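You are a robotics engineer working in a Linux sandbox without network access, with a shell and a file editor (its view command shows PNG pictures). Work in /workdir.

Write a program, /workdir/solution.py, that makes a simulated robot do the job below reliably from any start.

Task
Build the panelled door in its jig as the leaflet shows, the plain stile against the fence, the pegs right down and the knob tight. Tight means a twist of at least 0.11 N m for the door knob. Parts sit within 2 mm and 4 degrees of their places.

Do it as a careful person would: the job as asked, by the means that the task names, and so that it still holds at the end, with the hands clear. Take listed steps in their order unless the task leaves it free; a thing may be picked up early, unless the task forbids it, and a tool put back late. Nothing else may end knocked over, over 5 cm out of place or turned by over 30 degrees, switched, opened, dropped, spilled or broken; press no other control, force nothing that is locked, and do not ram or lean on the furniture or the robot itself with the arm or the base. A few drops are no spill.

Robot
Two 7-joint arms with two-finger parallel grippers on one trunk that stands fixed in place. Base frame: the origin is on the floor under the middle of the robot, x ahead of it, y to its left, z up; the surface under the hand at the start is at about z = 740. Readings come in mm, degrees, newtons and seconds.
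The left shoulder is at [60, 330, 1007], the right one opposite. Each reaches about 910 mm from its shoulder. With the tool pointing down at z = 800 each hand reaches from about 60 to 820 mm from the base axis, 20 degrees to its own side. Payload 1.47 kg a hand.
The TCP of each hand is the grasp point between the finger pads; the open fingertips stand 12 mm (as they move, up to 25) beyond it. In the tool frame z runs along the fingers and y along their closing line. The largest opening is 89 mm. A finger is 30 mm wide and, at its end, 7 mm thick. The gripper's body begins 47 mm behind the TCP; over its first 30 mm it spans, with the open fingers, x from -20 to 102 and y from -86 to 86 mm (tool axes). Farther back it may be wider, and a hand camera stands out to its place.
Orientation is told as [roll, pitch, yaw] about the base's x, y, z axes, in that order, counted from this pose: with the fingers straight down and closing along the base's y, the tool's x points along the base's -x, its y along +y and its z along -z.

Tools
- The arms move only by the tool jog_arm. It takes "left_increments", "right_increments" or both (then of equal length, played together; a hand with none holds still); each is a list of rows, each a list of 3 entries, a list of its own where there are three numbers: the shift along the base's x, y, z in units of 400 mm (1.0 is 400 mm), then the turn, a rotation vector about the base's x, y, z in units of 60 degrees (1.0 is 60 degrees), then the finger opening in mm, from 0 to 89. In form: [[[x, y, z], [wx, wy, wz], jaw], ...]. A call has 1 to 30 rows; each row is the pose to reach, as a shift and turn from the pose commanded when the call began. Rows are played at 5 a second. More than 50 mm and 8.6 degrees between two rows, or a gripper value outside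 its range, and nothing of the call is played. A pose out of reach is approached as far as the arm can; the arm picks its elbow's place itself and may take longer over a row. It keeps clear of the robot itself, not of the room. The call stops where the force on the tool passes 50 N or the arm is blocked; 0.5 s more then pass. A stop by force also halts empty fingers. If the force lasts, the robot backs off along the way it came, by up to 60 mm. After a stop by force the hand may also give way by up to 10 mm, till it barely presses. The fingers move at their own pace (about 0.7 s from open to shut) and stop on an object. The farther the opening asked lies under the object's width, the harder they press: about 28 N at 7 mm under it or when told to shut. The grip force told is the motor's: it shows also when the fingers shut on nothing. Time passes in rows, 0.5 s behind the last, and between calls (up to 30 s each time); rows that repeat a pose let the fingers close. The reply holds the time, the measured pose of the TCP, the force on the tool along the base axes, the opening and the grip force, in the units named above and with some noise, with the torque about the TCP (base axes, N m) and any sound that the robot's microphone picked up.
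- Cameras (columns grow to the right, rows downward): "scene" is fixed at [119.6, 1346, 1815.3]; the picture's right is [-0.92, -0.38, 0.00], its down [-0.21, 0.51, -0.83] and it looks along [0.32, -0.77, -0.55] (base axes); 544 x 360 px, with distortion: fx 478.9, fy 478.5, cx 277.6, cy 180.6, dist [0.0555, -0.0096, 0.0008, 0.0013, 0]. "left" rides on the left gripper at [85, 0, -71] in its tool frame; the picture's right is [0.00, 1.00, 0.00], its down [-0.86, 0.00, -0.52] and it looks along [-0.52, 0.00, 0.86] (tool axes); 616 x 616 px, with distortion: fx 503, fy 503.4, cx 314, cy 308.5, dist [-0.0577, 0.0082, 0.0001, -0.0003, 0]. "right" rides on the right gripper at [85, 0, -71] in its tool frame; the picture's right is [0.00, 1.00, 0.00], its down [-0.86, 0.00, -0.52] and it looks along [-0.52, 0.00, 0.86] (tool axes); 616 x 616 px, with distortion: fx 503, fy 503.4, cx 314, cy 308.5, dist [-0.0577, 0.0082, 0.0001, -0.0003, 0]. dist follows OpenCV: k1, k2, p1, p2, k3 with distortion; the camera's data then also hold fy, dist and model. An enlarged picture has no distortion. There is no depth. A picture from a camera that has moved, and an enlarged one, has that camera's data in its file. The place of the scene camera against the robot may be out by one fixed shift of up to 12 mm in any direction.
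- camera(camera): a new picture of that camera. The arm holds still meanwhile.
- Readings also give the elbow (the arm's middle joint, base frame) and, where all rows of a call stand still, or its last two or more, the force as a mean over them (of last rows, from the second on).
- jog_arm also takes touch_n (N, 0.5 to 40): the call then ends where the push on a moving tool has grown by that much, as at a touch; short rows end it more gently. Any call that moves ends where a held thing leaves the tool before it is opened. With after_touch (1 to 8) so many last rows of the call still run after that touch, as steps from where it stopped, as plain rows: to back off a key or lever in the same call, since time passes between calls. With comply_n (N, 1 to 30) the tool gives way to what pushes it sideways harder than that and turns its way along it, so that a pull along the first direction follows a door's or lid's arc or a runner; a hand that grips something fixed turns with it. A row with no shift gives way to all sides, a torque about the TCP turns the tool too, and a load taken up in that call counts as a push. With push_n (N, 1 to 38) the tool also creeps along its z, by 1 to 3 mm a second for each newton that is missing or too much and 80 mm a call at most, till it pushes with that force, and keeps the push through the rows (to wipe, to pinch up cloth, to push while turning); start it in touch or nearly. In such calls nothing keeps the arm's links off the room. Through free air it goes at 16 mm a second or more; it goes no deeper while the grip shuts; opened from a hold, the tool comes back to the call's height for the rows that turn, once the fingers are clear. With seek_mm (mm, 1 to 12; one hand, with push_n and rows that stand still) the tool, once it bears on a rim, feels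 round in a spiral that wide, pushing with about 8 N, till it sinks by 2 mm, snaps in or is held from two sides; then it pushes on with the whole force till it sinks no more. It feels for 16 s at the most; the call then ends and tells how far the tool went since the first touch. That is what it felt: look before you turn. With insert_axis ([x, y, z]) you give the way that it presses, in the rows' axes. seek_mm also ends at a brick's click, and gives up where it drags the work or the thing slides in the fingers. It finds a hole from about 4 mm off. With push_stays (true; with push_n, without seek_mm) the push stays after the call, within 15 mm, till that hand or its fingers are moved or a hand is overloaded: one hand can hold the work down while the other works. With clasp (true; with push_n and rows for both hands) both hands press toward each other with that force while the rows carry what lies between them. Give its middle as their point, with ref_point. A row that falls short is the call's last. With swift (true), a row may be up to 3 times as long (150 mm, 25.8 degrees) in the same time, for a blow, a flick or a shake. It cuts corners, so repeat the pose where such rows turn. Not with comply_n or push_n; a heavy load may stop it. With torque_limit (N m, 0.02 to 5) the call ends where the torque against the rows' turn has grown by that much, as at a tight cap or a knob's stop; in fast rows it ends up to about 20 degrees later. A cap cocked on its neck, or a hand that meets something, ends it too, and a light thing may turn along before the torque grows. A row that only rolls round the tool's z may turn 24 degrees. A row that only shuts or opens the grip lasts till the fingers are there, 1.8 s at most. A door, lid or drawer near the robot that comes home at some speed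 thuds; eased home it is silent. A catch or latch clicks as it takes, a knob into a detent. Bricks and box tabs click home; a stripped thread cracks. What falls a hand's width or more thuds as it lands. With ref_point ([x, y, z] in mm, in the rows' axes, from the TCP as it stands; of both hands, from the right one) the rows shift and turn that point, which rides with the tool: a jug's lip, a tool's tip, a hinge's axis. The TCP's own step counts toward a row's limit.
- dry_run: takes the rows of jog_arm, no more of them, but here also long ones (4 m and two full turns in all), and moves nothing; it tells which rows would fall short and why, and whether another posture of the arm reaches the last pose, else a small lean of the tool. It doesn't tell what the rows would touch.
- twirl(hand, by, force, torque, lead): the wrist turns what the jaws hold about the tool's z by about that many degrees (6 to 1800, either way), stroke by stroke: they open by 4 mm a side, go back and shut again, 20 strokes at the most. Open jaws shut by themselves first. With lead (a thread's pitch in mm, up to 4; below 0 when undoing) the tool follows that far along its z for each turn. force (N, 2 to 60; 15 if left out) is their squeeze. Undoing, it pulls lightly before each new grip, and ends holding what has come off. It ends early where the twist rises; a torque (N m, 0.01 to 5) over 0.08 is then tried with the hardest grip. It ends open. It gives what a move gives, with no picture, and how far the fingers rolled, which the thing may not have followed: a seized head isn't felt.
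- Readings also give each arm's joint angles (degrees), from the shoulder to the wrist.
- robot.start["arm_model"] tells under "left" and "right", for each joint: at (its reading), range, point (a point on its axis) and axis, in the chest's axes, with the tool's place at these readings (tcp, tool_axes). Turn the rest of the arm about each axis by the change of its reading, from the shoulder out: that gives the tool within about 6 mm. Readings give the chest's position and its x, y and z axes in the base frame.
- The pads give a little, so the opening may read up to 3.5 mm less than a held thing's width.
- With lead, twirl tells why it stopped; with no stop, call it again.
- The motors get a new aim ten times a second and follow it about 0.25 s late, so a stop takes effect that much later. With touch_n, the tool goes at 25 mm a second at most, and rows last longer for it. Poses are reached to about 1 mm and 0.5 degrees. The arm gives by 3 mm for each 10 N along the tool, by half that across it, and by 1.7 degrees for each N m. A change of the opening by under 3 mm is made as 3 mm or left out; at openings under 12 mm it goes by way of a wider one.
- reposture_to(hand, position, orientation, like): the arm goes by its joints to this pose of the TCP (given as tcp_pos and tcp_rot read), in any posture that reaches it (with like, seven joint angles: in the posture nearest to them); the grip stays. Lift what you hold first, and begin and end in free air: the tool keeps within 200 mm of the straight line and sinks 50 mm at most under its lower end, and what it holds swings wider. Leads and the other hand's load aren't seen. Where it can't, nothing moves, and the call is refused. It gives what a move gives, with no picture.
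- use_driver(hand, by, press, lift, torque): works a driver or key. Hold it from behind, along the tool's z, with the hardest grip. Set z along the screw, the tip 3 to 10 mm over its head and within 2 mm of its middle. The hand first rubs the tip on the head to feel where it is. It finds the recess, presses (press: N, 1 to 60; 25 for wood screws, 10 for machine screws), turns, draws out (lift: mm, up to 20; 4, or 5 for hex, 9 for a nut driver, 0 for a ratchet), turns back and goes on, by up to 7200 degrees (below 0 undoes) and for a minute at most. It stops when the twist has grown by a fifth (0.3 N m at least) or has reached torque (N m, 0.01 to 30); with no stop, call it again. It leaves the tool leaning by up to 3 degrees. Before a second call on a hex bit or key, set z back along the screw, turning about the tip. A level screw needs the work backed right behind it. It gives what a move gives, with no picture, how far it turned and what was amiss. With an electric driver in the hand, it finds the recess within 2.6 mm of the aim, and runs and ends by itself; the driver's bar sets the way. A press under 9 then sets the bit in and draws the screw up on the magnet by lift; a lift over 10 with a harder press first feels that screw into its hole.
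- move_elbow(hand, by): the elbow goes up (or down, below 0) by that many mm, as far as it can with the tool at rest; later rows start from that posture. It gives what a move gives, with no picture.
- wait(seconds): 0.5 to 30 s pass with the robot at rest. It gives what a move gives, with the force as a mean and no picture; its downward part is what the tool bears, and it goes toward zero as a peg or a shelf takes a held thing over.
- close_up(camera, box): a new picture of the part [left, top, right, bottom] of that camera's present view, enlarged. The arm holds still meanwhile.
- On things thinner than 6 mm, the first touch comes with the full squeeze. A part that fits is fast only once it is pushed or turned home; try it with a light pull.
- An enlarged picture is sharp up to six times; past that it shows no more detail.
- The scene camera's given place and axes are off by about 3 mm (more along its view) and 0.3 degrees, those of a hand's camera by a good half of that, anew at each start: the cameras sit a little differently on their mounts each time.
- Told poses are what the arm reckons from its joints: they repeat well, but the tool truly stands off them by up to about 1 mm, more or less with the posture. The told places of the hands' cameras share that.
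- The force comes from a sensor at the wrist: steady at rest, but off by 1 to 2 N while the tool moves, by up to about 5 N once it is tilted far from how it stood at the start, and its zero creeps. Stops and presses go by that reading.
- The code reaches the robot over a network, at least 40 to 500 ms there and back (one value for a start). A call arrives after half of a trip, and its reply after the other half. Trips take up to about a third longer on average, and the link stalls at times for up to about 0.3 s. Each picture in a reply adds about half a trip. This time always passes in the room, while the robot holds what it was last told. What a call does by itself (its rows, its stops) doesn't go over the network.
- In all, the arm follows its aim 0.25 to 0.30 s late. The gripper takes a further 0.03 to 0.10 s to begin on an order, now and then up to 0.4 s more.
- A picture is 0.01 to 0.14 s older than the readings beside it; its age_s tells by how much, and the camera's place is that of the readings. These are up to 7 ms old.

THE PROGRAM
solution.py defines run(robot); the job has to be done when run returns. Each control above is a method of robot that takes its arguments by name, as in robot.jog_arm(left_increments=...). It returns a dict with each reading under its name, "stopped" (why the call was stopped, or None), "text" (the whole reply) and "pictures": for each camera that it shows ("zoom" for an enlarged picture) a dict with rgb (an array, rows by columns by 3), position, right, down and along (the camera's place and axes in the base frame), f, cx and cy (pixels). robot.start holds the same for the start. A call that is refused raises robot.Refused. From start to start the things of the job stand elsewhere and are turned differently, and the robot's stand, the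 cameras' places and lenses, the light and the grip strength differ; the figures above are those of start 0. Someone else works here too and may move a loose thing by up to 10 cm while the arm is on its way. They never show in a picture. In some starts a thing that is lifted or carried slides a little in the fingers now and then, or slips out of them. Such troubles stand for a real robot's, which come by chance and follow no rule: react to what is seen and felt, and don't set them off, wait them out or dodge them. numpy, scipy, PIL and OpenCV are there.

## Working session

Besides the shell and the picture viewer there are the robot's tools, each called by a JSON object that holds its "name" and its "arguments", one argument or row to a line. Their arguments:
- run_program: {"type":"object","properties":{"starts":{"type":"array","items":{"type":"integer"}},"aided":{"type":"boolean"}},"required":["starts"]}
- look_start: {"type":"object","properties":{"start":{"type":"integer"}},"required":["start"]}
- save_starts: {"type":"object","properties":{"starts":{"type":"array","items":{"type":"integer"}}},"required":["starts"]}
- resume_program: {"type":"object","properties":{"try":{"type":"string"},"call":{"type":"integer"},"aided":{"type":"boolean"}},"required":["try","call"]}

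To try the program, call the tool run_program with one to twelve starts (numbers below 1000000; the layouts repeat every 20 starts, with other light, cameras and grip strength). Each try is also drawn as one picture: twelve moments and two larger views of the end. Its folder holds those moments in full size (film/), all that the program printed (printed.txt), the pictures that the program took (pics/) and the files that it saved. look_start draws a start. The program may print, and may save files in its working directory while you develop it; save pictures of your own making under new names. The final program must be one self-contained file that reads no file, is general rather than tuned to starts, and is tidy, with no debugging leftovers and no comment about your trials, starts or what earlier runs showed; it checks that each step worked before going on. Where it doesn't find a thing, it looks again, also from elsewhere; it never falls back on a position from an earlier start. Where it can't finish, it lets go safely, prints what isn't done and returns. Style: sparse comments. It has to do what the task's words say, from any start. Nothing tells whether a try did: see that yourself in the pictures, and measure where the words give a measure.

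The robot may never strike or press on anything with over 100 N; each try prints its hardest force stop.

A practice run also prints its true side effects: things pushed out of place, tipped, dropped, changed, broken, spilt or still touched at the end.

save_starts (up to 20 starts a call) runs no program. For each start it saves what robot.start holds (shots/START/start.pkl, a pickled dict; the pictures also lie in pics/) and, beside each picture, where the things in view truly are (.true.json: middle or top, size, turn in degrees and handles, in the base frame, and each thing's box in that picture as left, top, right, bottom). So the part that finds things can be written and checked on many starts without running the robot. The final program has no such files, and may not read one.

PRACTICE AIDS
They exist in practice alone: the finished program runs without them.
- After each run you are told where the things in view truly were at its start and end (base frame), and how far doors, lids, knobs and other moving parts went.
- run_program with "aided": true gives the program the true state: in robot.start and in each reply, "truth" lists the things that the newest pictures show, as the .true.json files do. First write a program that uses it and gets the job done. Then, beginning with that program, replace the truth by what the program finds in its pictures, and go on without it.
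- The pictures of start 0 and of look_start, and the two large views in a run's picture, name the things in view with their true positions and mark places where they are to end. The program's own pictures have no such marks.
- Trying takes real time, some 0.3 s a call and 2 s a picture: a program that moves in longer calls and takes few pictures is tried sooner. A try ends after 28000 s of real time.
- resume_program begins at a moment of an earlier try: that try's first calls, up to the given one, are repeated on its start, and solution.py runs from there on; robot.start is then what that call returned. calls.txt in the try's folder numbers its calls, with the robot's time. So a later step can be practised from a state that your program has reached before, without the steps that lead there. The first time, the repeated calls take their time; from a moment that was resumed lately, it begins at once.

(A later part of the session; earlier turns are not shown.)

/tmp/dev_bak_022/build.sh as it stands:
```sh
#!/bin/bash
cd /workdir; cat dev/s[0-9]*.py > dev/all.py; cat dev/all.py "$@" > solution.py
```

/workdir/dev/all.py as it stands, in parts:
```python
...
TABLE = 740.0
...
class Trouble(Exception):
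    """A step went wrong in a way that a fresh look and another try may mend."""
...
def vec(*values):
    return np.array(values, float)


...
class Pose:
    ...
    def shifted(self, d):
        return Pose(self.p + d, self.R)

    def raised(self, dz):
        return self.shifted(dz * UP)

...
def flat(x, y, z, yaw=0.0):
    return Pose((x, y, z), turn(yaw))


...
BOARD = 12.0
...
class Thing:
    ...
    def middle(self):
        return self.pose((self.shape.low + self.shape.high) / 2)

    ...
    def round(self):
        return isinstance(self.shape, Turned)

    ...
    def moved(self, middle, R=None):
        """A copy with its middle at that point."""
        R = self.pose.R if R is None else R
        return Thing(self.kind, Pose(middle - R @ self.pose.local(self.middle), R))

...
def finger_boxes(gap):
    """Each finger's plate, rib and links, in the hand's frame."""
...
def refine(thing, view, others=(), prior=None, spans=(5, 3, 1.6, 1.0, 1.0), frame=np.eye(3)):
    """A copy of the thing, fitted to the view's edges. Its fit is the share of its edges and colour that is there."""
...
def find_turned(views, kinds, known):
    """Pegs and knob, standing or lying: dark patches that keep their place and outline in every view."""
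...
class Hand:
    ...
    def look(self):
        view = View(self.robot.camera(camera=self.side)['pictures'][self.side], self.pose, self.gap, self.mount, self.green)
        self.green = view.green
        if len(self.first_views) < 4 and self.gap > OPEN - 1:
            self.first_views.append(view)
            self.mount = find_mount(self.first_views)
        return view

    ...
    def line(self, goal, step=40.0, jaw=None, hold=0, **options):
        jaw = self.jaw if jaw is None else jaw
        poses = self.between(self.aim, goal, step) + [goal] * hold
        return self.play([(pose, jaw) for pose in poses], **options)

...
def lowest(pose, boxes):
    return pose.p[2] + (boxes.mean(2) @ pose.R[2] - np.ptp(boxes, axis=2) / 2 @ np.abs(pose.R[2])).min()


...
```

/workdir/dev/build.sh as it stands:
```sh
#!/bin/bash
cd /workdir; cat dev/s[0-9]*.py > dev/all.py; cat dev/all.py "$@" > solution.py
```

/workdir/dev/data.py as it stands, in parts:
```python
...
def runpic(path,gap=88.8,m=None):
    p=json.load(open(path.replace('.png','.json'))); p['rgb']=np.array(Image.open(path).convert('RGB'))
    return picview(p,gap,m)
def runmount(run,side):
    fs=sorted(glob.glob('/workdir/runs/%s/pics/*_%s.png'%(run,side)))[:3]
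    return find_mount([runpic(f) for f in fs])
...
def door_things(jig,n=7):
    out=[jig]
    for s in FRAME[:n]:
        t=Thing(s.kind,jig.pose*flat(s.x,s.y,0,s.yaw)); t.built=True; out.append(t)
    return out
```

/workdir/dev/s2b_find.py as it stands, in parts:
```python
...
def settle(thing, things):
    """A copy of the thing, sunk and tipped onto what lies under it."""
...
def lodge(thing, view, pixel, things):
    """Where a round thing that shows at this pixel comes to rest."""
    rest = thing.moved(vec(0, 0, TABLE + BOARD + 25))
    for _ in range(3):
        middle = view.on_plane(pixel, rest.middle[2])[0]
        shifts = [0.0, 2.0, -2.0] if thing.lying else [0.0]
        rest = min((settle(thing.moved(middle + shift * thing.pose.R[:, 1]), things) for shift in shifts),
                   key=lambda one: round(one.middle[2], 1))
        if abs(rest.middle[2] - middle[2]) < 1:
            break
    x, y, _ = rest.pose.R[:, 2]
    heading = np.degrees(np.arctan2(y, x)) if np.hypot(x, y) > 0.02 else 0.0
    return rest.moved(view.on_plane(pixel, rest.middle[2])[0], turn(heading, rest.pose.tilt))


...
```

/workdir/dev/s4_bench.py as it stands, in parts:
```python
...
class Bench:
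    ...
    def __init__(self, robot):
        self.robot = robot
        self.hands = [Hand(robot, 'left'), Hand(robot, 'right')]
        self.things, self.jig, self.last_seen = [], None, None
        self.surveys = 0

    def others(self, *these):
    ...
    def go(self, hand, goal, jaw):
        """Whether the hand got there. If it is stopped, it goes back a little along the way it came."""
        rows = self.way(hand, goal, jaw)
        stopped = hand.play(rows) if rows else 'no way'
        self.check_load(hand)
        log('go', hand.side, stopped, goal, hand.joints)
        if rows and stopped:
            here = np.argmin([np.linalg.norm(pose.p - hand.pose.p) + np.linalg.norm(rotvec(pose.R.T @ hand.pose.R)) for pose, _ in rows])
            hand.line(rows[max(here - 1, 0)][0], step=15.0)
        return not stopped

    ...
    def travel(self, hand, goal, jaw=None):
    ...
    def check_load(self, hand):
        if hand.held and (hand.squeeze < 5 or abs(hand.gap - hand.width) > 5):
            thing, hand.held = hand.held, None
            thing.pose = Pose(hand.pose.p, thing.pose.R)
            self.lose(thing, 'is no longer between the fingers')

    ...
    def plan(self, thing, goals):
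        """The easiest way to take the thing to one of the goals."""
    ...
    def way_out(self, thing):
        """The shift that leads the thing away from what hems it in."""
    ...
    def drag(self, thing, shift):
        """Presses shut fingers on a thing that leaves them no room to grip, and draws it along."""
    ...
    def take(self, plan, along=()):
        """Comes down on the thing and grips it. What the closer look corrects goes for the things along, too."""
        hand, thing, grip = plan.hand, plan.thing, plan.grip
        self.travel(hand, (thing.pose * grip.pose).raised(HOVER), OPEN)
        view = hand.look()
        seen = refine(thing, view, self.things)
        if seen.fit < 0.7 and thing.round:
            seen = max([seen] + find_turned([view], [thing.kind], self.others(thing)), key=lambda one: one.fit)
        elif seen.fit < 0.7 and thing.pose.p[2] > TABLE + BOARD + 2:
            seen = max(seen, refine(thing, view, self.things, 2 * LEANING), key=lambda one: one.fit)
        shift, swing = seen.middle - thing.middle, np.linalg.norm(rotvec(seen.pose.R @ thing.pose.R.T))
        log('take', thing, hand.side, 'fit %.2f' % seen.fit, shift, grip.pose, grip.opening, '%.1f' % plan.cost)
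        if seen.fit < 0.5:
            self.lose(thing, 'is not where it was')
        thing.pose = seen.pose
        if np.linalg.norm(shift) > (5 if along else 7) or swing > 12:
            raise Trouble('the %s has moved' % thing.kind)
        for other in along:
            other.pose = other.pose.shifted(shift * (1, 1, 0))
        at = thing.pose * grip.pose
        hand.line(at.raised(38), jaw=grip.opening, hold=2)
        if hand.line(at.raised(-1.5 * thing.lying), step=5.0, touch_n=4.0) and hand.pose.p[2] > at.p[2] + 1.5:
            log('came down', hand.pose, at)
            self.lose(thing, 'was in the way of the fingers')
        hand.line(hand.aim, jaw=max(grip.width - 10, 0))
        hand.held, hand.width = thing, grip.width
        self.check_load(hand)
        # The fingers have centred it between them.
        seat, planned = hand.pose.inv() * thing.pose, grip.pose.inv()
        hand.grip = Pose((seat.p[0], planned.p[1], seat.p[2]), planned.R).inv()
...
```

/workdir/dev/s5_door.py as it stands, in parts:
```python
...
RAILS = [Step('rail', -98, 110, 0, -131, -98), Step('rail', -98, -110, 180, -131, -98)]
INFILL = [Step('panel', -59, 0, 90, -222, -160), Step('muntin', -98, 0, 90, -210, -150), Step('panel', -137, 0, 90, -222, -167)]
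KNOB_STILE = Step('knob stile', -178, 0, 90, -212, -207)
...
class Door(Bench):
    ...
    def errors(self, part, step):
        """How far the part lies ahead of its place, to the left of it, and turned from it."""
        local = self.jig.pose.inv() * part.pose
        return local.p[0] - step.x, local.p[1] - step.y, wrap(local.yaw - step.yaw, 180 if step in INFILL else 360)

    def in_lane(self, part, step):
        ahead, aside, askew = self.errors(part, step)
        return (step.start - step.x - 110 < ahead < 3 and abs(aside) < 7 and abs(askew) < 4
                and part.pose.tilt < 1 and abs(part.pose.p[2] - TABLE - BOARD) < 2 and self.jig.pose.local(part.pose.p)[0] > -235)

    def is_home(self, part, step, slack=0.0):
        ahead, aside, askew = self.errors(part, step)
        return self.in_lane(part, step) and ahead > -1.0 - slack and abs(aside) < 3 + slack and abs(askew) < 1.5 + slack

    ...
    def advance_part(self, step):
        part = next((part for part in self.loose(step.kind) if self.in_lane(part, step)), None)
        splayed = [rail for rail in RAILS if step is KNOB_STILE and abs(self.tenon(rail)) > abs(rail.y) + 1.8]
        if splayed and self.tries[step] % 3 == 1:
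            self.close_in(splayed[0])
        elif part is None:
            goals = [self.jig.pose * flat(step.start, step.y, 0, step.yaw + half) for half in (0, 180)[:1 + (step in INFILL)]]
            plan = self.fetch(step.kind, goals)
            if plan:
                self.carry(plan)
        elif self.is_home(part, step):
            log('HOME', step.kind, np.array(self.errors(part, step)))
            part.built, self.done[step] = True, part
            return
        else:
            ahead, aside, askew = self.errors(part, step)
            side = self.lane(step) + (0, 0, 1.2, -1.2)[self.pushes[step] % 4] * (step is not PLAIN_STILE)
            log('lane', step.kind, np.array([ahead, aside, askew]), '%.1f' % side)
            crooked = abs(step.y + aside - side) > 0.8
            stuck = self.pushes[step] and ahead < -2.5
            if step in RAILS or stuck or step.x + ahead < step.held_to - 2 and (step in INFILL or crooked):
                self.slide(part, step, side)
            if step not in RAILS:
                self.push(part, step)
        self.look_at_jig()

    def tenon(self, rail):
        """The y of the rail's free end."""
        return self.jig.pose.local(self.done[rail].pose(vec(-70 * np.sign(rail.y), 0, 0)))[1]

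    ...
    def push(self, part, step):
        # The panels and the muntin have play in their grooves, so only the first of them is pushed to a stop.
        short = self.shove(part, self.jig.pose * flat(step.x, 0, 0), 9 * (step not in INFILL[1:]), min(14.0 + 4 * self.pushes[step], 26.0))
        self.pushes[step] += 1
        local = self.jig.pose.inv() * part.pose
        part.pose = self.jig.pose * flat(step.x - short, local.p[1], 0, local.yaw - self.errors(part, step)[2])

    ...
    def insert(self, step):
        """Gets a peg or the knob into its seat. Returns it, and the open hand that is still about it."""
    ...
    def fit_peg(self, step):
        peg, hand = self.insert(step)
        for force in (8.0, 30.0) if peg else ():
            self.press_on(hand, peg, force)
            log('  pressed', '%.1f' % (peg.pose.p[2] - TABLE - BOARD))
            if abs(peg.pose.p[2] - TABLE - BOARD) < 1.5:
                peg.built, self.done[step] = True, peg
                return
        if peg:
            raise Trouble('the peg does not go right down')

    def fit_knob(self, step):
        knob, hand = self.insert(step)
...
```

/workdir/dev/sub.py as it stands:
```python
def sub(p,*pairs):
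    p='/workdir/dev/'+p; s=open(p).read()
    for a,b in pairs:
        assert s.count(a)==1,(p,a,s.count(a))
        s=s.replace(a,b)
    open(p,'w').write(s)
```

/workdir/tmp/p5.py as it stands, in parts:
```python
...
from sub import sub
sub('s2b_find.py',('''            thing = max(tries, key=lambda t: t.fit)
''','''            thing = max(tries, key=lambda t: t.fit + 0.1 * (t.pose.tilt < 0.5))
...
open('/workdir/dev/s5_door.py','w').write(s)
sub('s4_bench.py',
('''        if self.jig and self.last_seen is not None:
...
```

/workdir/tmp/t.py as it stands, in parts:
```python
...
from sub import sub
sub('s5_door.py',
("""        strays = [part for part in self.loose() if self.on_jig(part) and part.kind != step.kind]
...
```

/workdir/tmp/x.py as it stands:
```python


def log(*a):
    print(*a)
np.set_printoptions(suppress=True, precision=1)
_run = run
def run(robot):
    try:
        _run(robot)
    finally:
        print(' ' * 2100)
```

View /workdir/tmp/a.png

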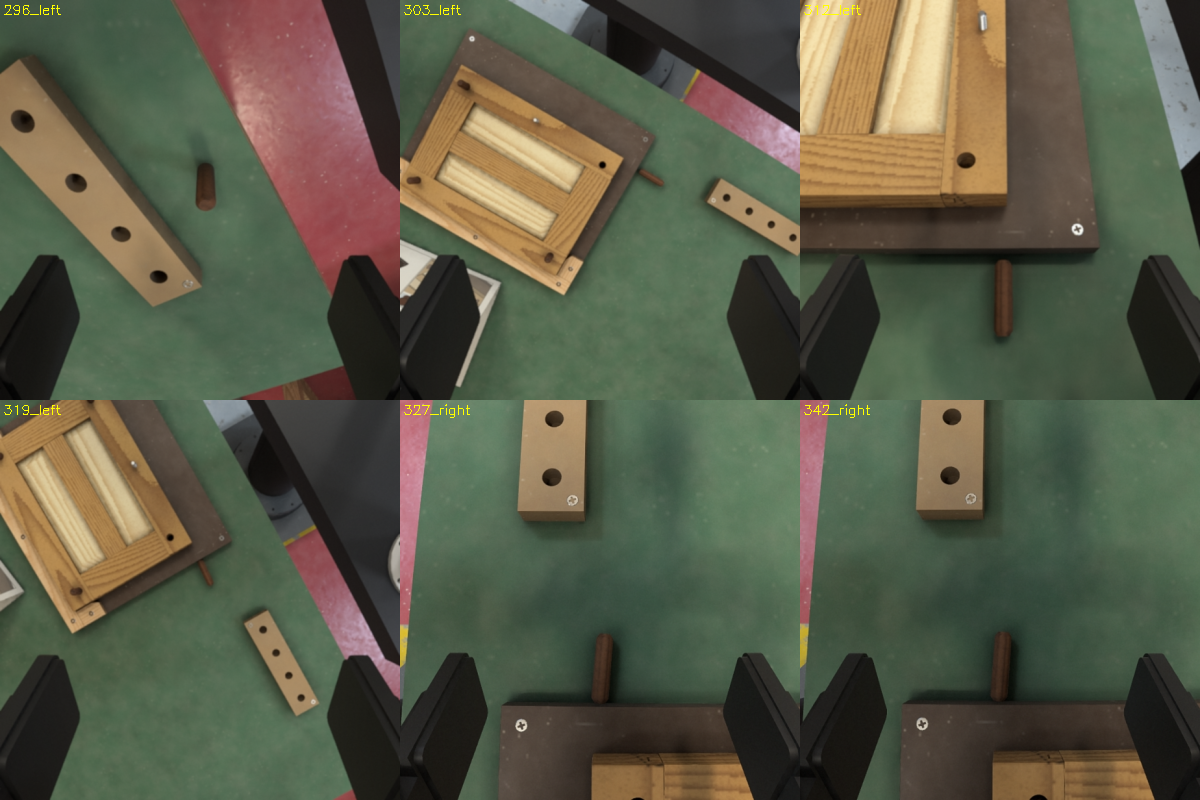

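```bash
cd /workdir && cat tmp/res.py; cat > tmp/k.py <<'EOF'

def run(robot):
    hand = Hand(robot, 'left')
    print(hand.pose, hand.force, hand.joints)
    at = hand.pose.raised(-55).shifted(vec(0, -0.6, 0))
    hand.line(at.raised(38), jaw=22, hold=2)
    print(hand.pose, hand.force, hand.gap)
    s = hand.line(at.raised(-1.5), step=5.0, touch_n=4.0)
    print(s, hand.pose, at, hand.force, hand.gap, lowest(hand.pose, finger_boxes(22)), lowest(hand.pose, finger_boxes(10)))
    hand.look()
    robot.close_up(camera='left', box=[200, 300, 430, 530])
    hand.line(hand.aim, jaw=0)
    print(hand.pose, hand.force, hand.gap, hand.squeeze)
    robot.close_up(camera='left', box=[200, 300, 430, 530])
EOF
dev/build.sh tmp/x.py tmp/k.py tmp/res.py
```

```text
_run2 = run
def run(robot):
    rows = [[[0, 0, 0.04 * i], [0, 0, 0], 89] for i in (0, 0, 0, 1, 2, 2, 2)]
    reply = robot.jog_arm(left_increments=rows, right_increments=rows)
    pics = {side: robot.camera(camera=side)['pictures'][side] for side in ('left', 'right')}
    robot.start.update(reply); robot.start['pictures'] = pics
    _run2(robot)
```

{"name": "resume_program", "arguments": {
  "try": "032_start103",
  "call": 283
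}}

```text
start 103: the program ran to its end; ended at 675 s after 9 calls; force stops 0; side effects: none; picture: runs/033_start103/film.png
truly, at the start (base frame, mm): plain stile middle [390.0, 200.0, 749.0], turned 179.0 degrees; knob stile middle [433.0, -242.0, 755.0], turned -3.0 degrees; muntin middle [473.0, -437.0, 749.0], turned 174.0 degrees; door rail middle [558.0, 302.0, 749.0], turned -103.0 degrees; door panel middle [505.0, 413.0, 748.0], turned 10.0 degrees; door rail middle [483.0, -540.0, 749.0], turned 104.0 degrees; door panel middle [485.0, -341.0, 748.0], turned 176.0 degrees; walnut peg middle [269.0, 364.0, 760.0], turned -128.0 degrees; walnut peg middle [359.0, 381.0, 760.0], turned -47.0 degrees; walnut peg middle [330.0, 330.0, 764.0], turned -90.0 degrees; walnut peg middle [381.0, 277.0, 760.0], turned 4.0 degrees; door knob middle [339.0, -350.0, 754.0], turned 38.0 degrees; leaflet middle [734.0, -134.0, 873.0], turned -83.0 degrees
truly, at the end (base frame, mm): plain stile middle [535.0, -1.0, 761.0], turned -90.0 degrees; knob stile middle [375.0, 0.0, 767.0], turned 90.0 degrees; muntin middle [455.0, 0.0, 761.0], turned -90.0 degrees; door rail middle [455.0, -110.0, 761.0], turned -90.0 degrees; door panel middle [495.0, 0.0, 760.0], turned -90.0 degrees; door rail middle [455.0, 110.0, 761.0], turned 90.0 degrees; door panel middle [417.0, -1.0, 760.0], turned -90.0 degrees; walnut peg middle [362.0, 176.0, 745.0], turned 176.0 degrees; walnut peg middle [531.0, 108.0, 772.0], turned -77.0 degrees; walnut peg middle [381.0, -109.0, 772.0], turned -146.0 degrees; walnut peg middle [530.0, -109.0, 772.0], turned -26.0 degrees; door knob middle [339.0, -350.0, 754.0], turned 38.0 degrees
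(400.0, 479.6, 1072.2 | yaw 149.8, tilt 0.3) [-0.1  0.2  0. ] [-137.8, 36.7, 132.1, 119.1, -26.5, 87.5, -28.5]
(400.0, 479.0, 1054.6 | yaw 149.7, tilt 0.2) [-0.1  0.3  0.2] 21.7
None (400.0, 478.7, 1015.5 | yaw 149.7, tilt 0.1) (400.0, 479.0, 1017.2 | yaw 149.8, tilt 0.3) [0.  0.2 0.1] 21.7 990.4041252646589 990.5238687954592
(399.9, 478.8, 1015.7 | yaw 149.7, tilt 0.2) [0.1 0.3 0.2] 0.0 22.6
```

```bash
cd /workdir && dev/build.sh tmp/x.py tmp/k.py && tail -16 solution.py
```

```text
    finally:
        print(' ' * 2100)

def run(robot):
    hand = Hand(robot, 'left')
    print(hand.pose, hand.force, hand.joints)
    at = hand.pose.raised(-55).shifted(vec(0, -0.6, 0))
    hand.line(at.raised(38), jaw=22, hold=2)
    print(hand.pose, hand.force, hand.gap)
    s = hand.line(at.raised(-1.5), step=5.0, touch_n=4.0)
    print(s, hand.pose, at, hand.force, hand.gap, lowest(hand.pose, finger_boxes(22)), lowest(hand.pose, finger_boxes(10)))
    hand.look()
    robot.close_up(camera='left', box=[200, 300, 430, 530])
    hand.line(hand.aim, jaw=0)
    print(hand.pose, hand.force, hand.gap, hand.squeeze)
    robot.close_up(camera='left', box=[200, 300, 430, 530])
```

{"name": "resume_program", "arguments": {
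  "try": "032_start103",
  "call": 269
}}

```text
start 103: the program ran to its end; ended at 638 s after 6 calls; force stops 0; side effects: door peg0 is still touched; picture: runs/034_start103/film.png
truly, at the start (base frame, mm): plain stile middle [390.0, 200.0, 749.0], turned 179.0 degrees; knob stile middle [433.0, -242.0, 755.0], turned -3.0 degrees; muntin middle [473.0, -437.0, 749.0], turned 174.0 degrees; door rail middle [558.0, 302.0, 749.0], turned -103.0 degrees; door panel middle [505.0, 413.0, 748.0], turned 10.0 degrees; door rail middle [483.0, -540.0, 749.0], turned 104.0 degrees; door panel middle [485.0, -341.0, 748.0], turned 176.0 degrees; walnut peg middle [269.0, 364.0, 760.0], turned -128.0 degrees; walnut peg middle [359.0, 381.0, 760.0], turned -47.0 degrees; walnut peg middle [330.0, 330.0, 764.0], turned -90.0 degrees; walnut peg middle [381.0, 277.0, 760.0], turned 4.0 degrees; door knob middle [339.0, -350.0, 754.0], turned 38.0 degrees; leaflet middle [734.0, -134.0, 873.0], turned -83.0 degrees
truly, at the end (base frame, mm): knob stile middle [375.0, 0.0, 767.0], turned 90.0 degrees; muntin middle [455.0, 0.0, 761.0], turned -90.0 degrees; door rail middle [455.0, -110.0, 761.0], turned -90.0 degrees; door rail middle [455.0, 110.0, 761.0], turned 90.0 degrees; door panel middle [417.0, -1.0, 760.0], turned -90.0 degrees; walnut peg middle [359.0, 181.0, 745.0], turned 180.0 degrees; walnut peg middle [381.0, -109.0, 772.0], turned -146.0 degrees; door knob middle [339.0, -350.0, 754.0], turned 38.0 degrees
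(359.6, 196.1, 823.9 | yaw 89.7, tilt 54.9) [0.  0.1 0. ] [-104.1, 68.6, 77.2, 159.9, -31.7, 32.8, -81.1]
(359.3, 194.9, 807.1 | yaw 89.7, tilt 55.0) [-0.1  0.2  0.2] 21.7
None (359.8, 195.1, 767.2 | yaw 89.7, tilt 55.0) (359.6, 195.5, 768.9 | yaw 89.7, tilt 54.9) [-0.3  0.3  0.3] 21.7 739.680710671511 739.7553989098517
(359.8, 195.2, 767.1 | yaw 89.7, tilt 55.0) [-0.1  0.3  0.3] 10.1 28.3
```

```bash
cd /workdir && python - <<'EOF'
import sys
sys.path.insert(0,'dev')
from sub import sub
sub('s2b_find.py',
('''    """Where a round thing that shows at this pixel comes to rest."""
    rest = thing.moved(vec(0, 0, TABLE + BOARD + 25))
''',
'''    """Where a round thing that shows at this pixel comes to rest. It slides off an edge that it barely reaches."""
    rest = thing.moved(vec(0, 0, TABLE + BOARD + 25))
    shifts = [(0, 0, 0)] + [(0, 2, 0), (0, -2, 0), (0, 0, 4.5), (0, 0, -4.5)] * thing.lying
'''),
('''        shifts = [0.0, 2.0, -2.0] if thing.lying else [0.0]
        rest = min((settle(thing.moved(middle + shift * thing.pose.R[:, 1]), things) for shift in shifts),
                   key=lambda one: round(one.middle[2], 1))
''',
'''        rest = min((settle(thing.moved(middle + thing.pose.R @ shift), things) for shift in shifts),
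                   key=lambda one: round(one.middle[2], 1))
'''))
sub('s4_bench.py',
("        self.surveys = 0\n", "        self.surveys = self.misses = 0\n"),
('''        hand, thing, grip = plan.hand, plan.thing, plan.grip
        self.travel(''',
'''        hand, thing, grip = plan.hand, plan.thing, plan.grip
        self.misses += 1
        if self.misses > 3 and thing.pose.tilt > 2:
            self.misses = 0
            self.drag(thing, self.way_out(thing))
        self.travel('''),
("at.raised(-1.5 * thing.lying)", "at.raised(-3 * thing.lying)"),
('''        self.check_load(hand)
        # The fingers have centred''',
'''        self.check_load(hand)
        self.misses = 0
        # The fingers have centred'''))
sub('s5_door.py',
('''        ahead, aside, askew = self.errors(part, step)
        return self.in_lane(part, step) and ahead > -1.0 - slack and abs(aside) < 3 + slack and abs(askew) < 1.5 + slack
''',
'''        ahead, aside, askew = self.errors(part, step)
        # The panels and the muntin go aside with the rails, and come back with them.
        return (self.in_lane(part, step) and ahead > -1.0 - slack and abs(askew) < 1.5 + slack
                and (abs(aside) < 3 + slack or step in INFILL))
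'''),
('''        splayed = [rail for rail in RAILS if step is KNOB_STILE and abs(self.tenon(rail)) > abs(rail.y) + 1.8]
''',
'''        allowed = 1.8 if step is KNOB_STILE else 4.0
        splayed = [rail for rail in RAILS if INFILL[0] in self.done and abs(self.tenon(rail)) > abs(rail.y) + allowed]
'''),
("        elif self.is_home(part, step):\n", "        elif self.is_home(part, step, np.clip(0.25 * (self.pushes[step] - 2), 0, 0.7)):\n"),
('''        if peg:
            raise Trouble('the peg does not go right down')
''',
'''        if peg:
            self.push(self.done[KNOB_STILE], KNOB_STILE)
            raise Trouble('the peg does not go right down')
'''))
EOF
cat dev/data.py | head -60; cat dev/py
```

```text
import sys,glob,pickle,json; sys.path.insert(0,'/workdir/dev')
from all import *
np.set_printoptions(suppress=True,precision=2,linewidth=200)
def surveys():
    for f in sorted(glob.glob('/workdir/runs/00[89]_start*/survey.pkl')):
        yield int(f.split('start')[1].split('/')[0]),pickle.load(open(f,'rb'))
def truth_things(truths):
    seen={}
    for tr in truths:
        for t in tr or []: seen[(t['name'],tuple(t['centre']))]=t
    out=[]
    for t in seen.values():
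        n=t['name'].replace('door ','').replace('walnut ','')
        if n=='leaflet': continue
        yaw=t['yaw']+(-90 if n=='rail' else 0); c=t['centre']
        th=Thing(n,flat(c[0],c[1],t['foot_top_z'][0],yaw))
        if n=='peg' and t['tilt']>45: R=turn(yaw,90); th.pose=Pose(vec(*c)-R@vec(0,0,20),R)
        out.append(th)
    return out
def draw(view,things,k=1,others=()):
    im=cv2.resize(view.image.astype(np.uint8),None,fx=k,fy=k,interpolation=cv2.INTER_CUBIC)[:,:,::-1].copy()
    for t in things:
        _,px,_=outline(view,t,[o for o in others if o is not t],True)
        for u,v in (px+0.5)*k-0.5: cv2.circle(im,(int(round(u*8)),int(round(v*8))),8,(255,0,255),-1,cv2.LINE_AA,3)
        u,v=view.project(t.middle)*k
        if len(px): cv2.putText(im,'%s %.2f'%(t.kind,t.fit),(int(u)-30,int(v)),0,0.4,(255,255,0),1)
    return im
def mkview(x,m=None): return View(x['pic'],Pose(x['p'],x['R']),x['gap'],m)
def picview(p,gap=88.8,m=None):
    ax=np.column_stack([p['right'],p['down'],p['along']]); c=Pose(p['position'],Rotation.from_matrix(ax).as_matrix())
    return View(p,c*CAMERA.inv(),gap,m)
def calviews(sv):
    out={}
    for h in ('left','right'):
        X=[x for x in sv if x['side']==h]; V=[mkview(x) for x in X]; find_mount(V)
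        for x,v in zip(X,V): out[h,x['tag']]=v
    return out
from PIL import Image
def runpic(path,gap=88.8,m=None):
    p=json.load(open(path.replace('.png','.json'))); p['rgb']=np.array(Image.open(path).convert('RGB'))
    return picview(p,gap,m)
def runmount(run,side):
    fs=sorted(glob.glob('/workdir/runs/%s/pics/*_%s.png'%(run,side)))[:3]
    return find_mount([runpic(f) for f in fs])
def fitdraw(view,t,others=(),k=4,r=60):
    """crop with model points (green=found) and measured edge"""
    c=view.project(t.middle); u0,v0=int(c[0])-r,int(c[1])-r
    M=np.float32([[k,0,-u0*k+(k-1)/2],[0,k,-v0*k+(k-1)/2]])
    im=cv2.warpAffine(view.image.astype(np.uint8),M,(2*r*k,2*r*k),flags=cv2.INTER_CUBIC)[:,:,::-1].copy()
    pts,px,n=outline(view,t,[o for o in others if o is not t],True); sc=view.scale(t.middle)
    inner=np.median(view.sample(px-0.7*(sc+2)*n),0)
    off,con=view.find_edges(px,n,max(sc,1.5),inner)
    for p,nn,o,cc in zip(px,n,off,con):
        q=(p-(u0,v0))*k+(k-1)/2; e=q+nn*o*k
        cv2.circle(im,tuple(int(x) for x in q),1,(255,0,255),-1)
        cv2.circle(im,tuple(int(x) for x in e),2,(0,255,0) if cc>0.0225 else (0,0,255),-1)
    cv2.putText(im,'%.2f'%t.fit,(5,15),0,0.5,(255,255,0),1)
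    return im
def door_things(jig,n=7):
    out=[jig]
#!/bin/bash
cd /workdir; PYTHONPATH=/workdir/dev:$PYTHONPATH OMP_NUM_THREADS=1 OPENBLAS_NUM_THREADS=1 python3 "$@"
```

```bash
cd /workdir && dev/build.sh tmp/x.py && sed -n 60,80p dev/data.py && cat > tmp/t2.py <<'EOF'
from data import *
run='032_start103'; P='/workdir/runs/%s/pics/'%run
m=runmount(run,'left')
v=runpic(P+'324_left.png',m=m)
jig=Thing('jig',flat(553,0,752,0)); known=door_things(jig)
jig=refine(jig,v,known); known=door_things(jig); print(jig, jig.fit)
for a,b in ((303,305),(319,321),(335,337),(350,352),(364,367),(379,381),(394,396),(409,411),(424,426),(438,440)):
    V=[runpic(P+'%d_left.png'%k,m=m) for k in (a,b)]
    print(a,[(t,round(t.fit,2)) for t in find_turned(V,['peg'],known) if t.lying])
EOF
dev/py tmp/t2.py
```

```text
    out=[jig]
    for s in FRAME[:n]:
        t=Thing(s.kind,jig.pose*flat(s.x,s.y,0,s.yaw)); t.built=True; out.append(t)
    return out
jig (552.9, -0.7, 752.0 | yaw -0.1, tilt 0.0) 1.0
303 [(peg (359.1, 159.8, 745.0 | yaw 89.6, tilt 90.0), np.float64(0.9))]
319 [(peg (360.1, 155.0, 745.0 | yaw 85.7, tilt 90.0), np.float64(0.86))]
335 [(peg (359.7, 154.6, 745.0 | yaw 85.7, tilt 90.0), np.float64(0.87))]
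350 [(peg (358.6, 154.1, 745.0 | yaw 84.9, tilt 90.0), np.float64(0.88))]
364 [(peg (360.5, 154.1, 745.0 | yaw 85.1, tilt 90.0), np.float64(0.88))]
379 [(peg (361.6, 153.8, 745.0 | yaw 82.9, tilt 90.0), np.float64(0.9))]
394 [(peg (365.0, 153.9, 745.0 | yaw 83.6, tilt 90.0), np.float64(0.88))]
409 [(peg (366.0, 154.5, 745.0 | yaw 83.5, tilt 90.0), np.float64(0.85))]
424 [(peg (364.7, 154.5, 745.0 | yaw 84.4, tilt 90.0), np.float64(0.87))]
438 [(peg (365.9, 153.9, 745.0 | yaw 84.3, tilt 90.0), np.float64(0.9))]
```

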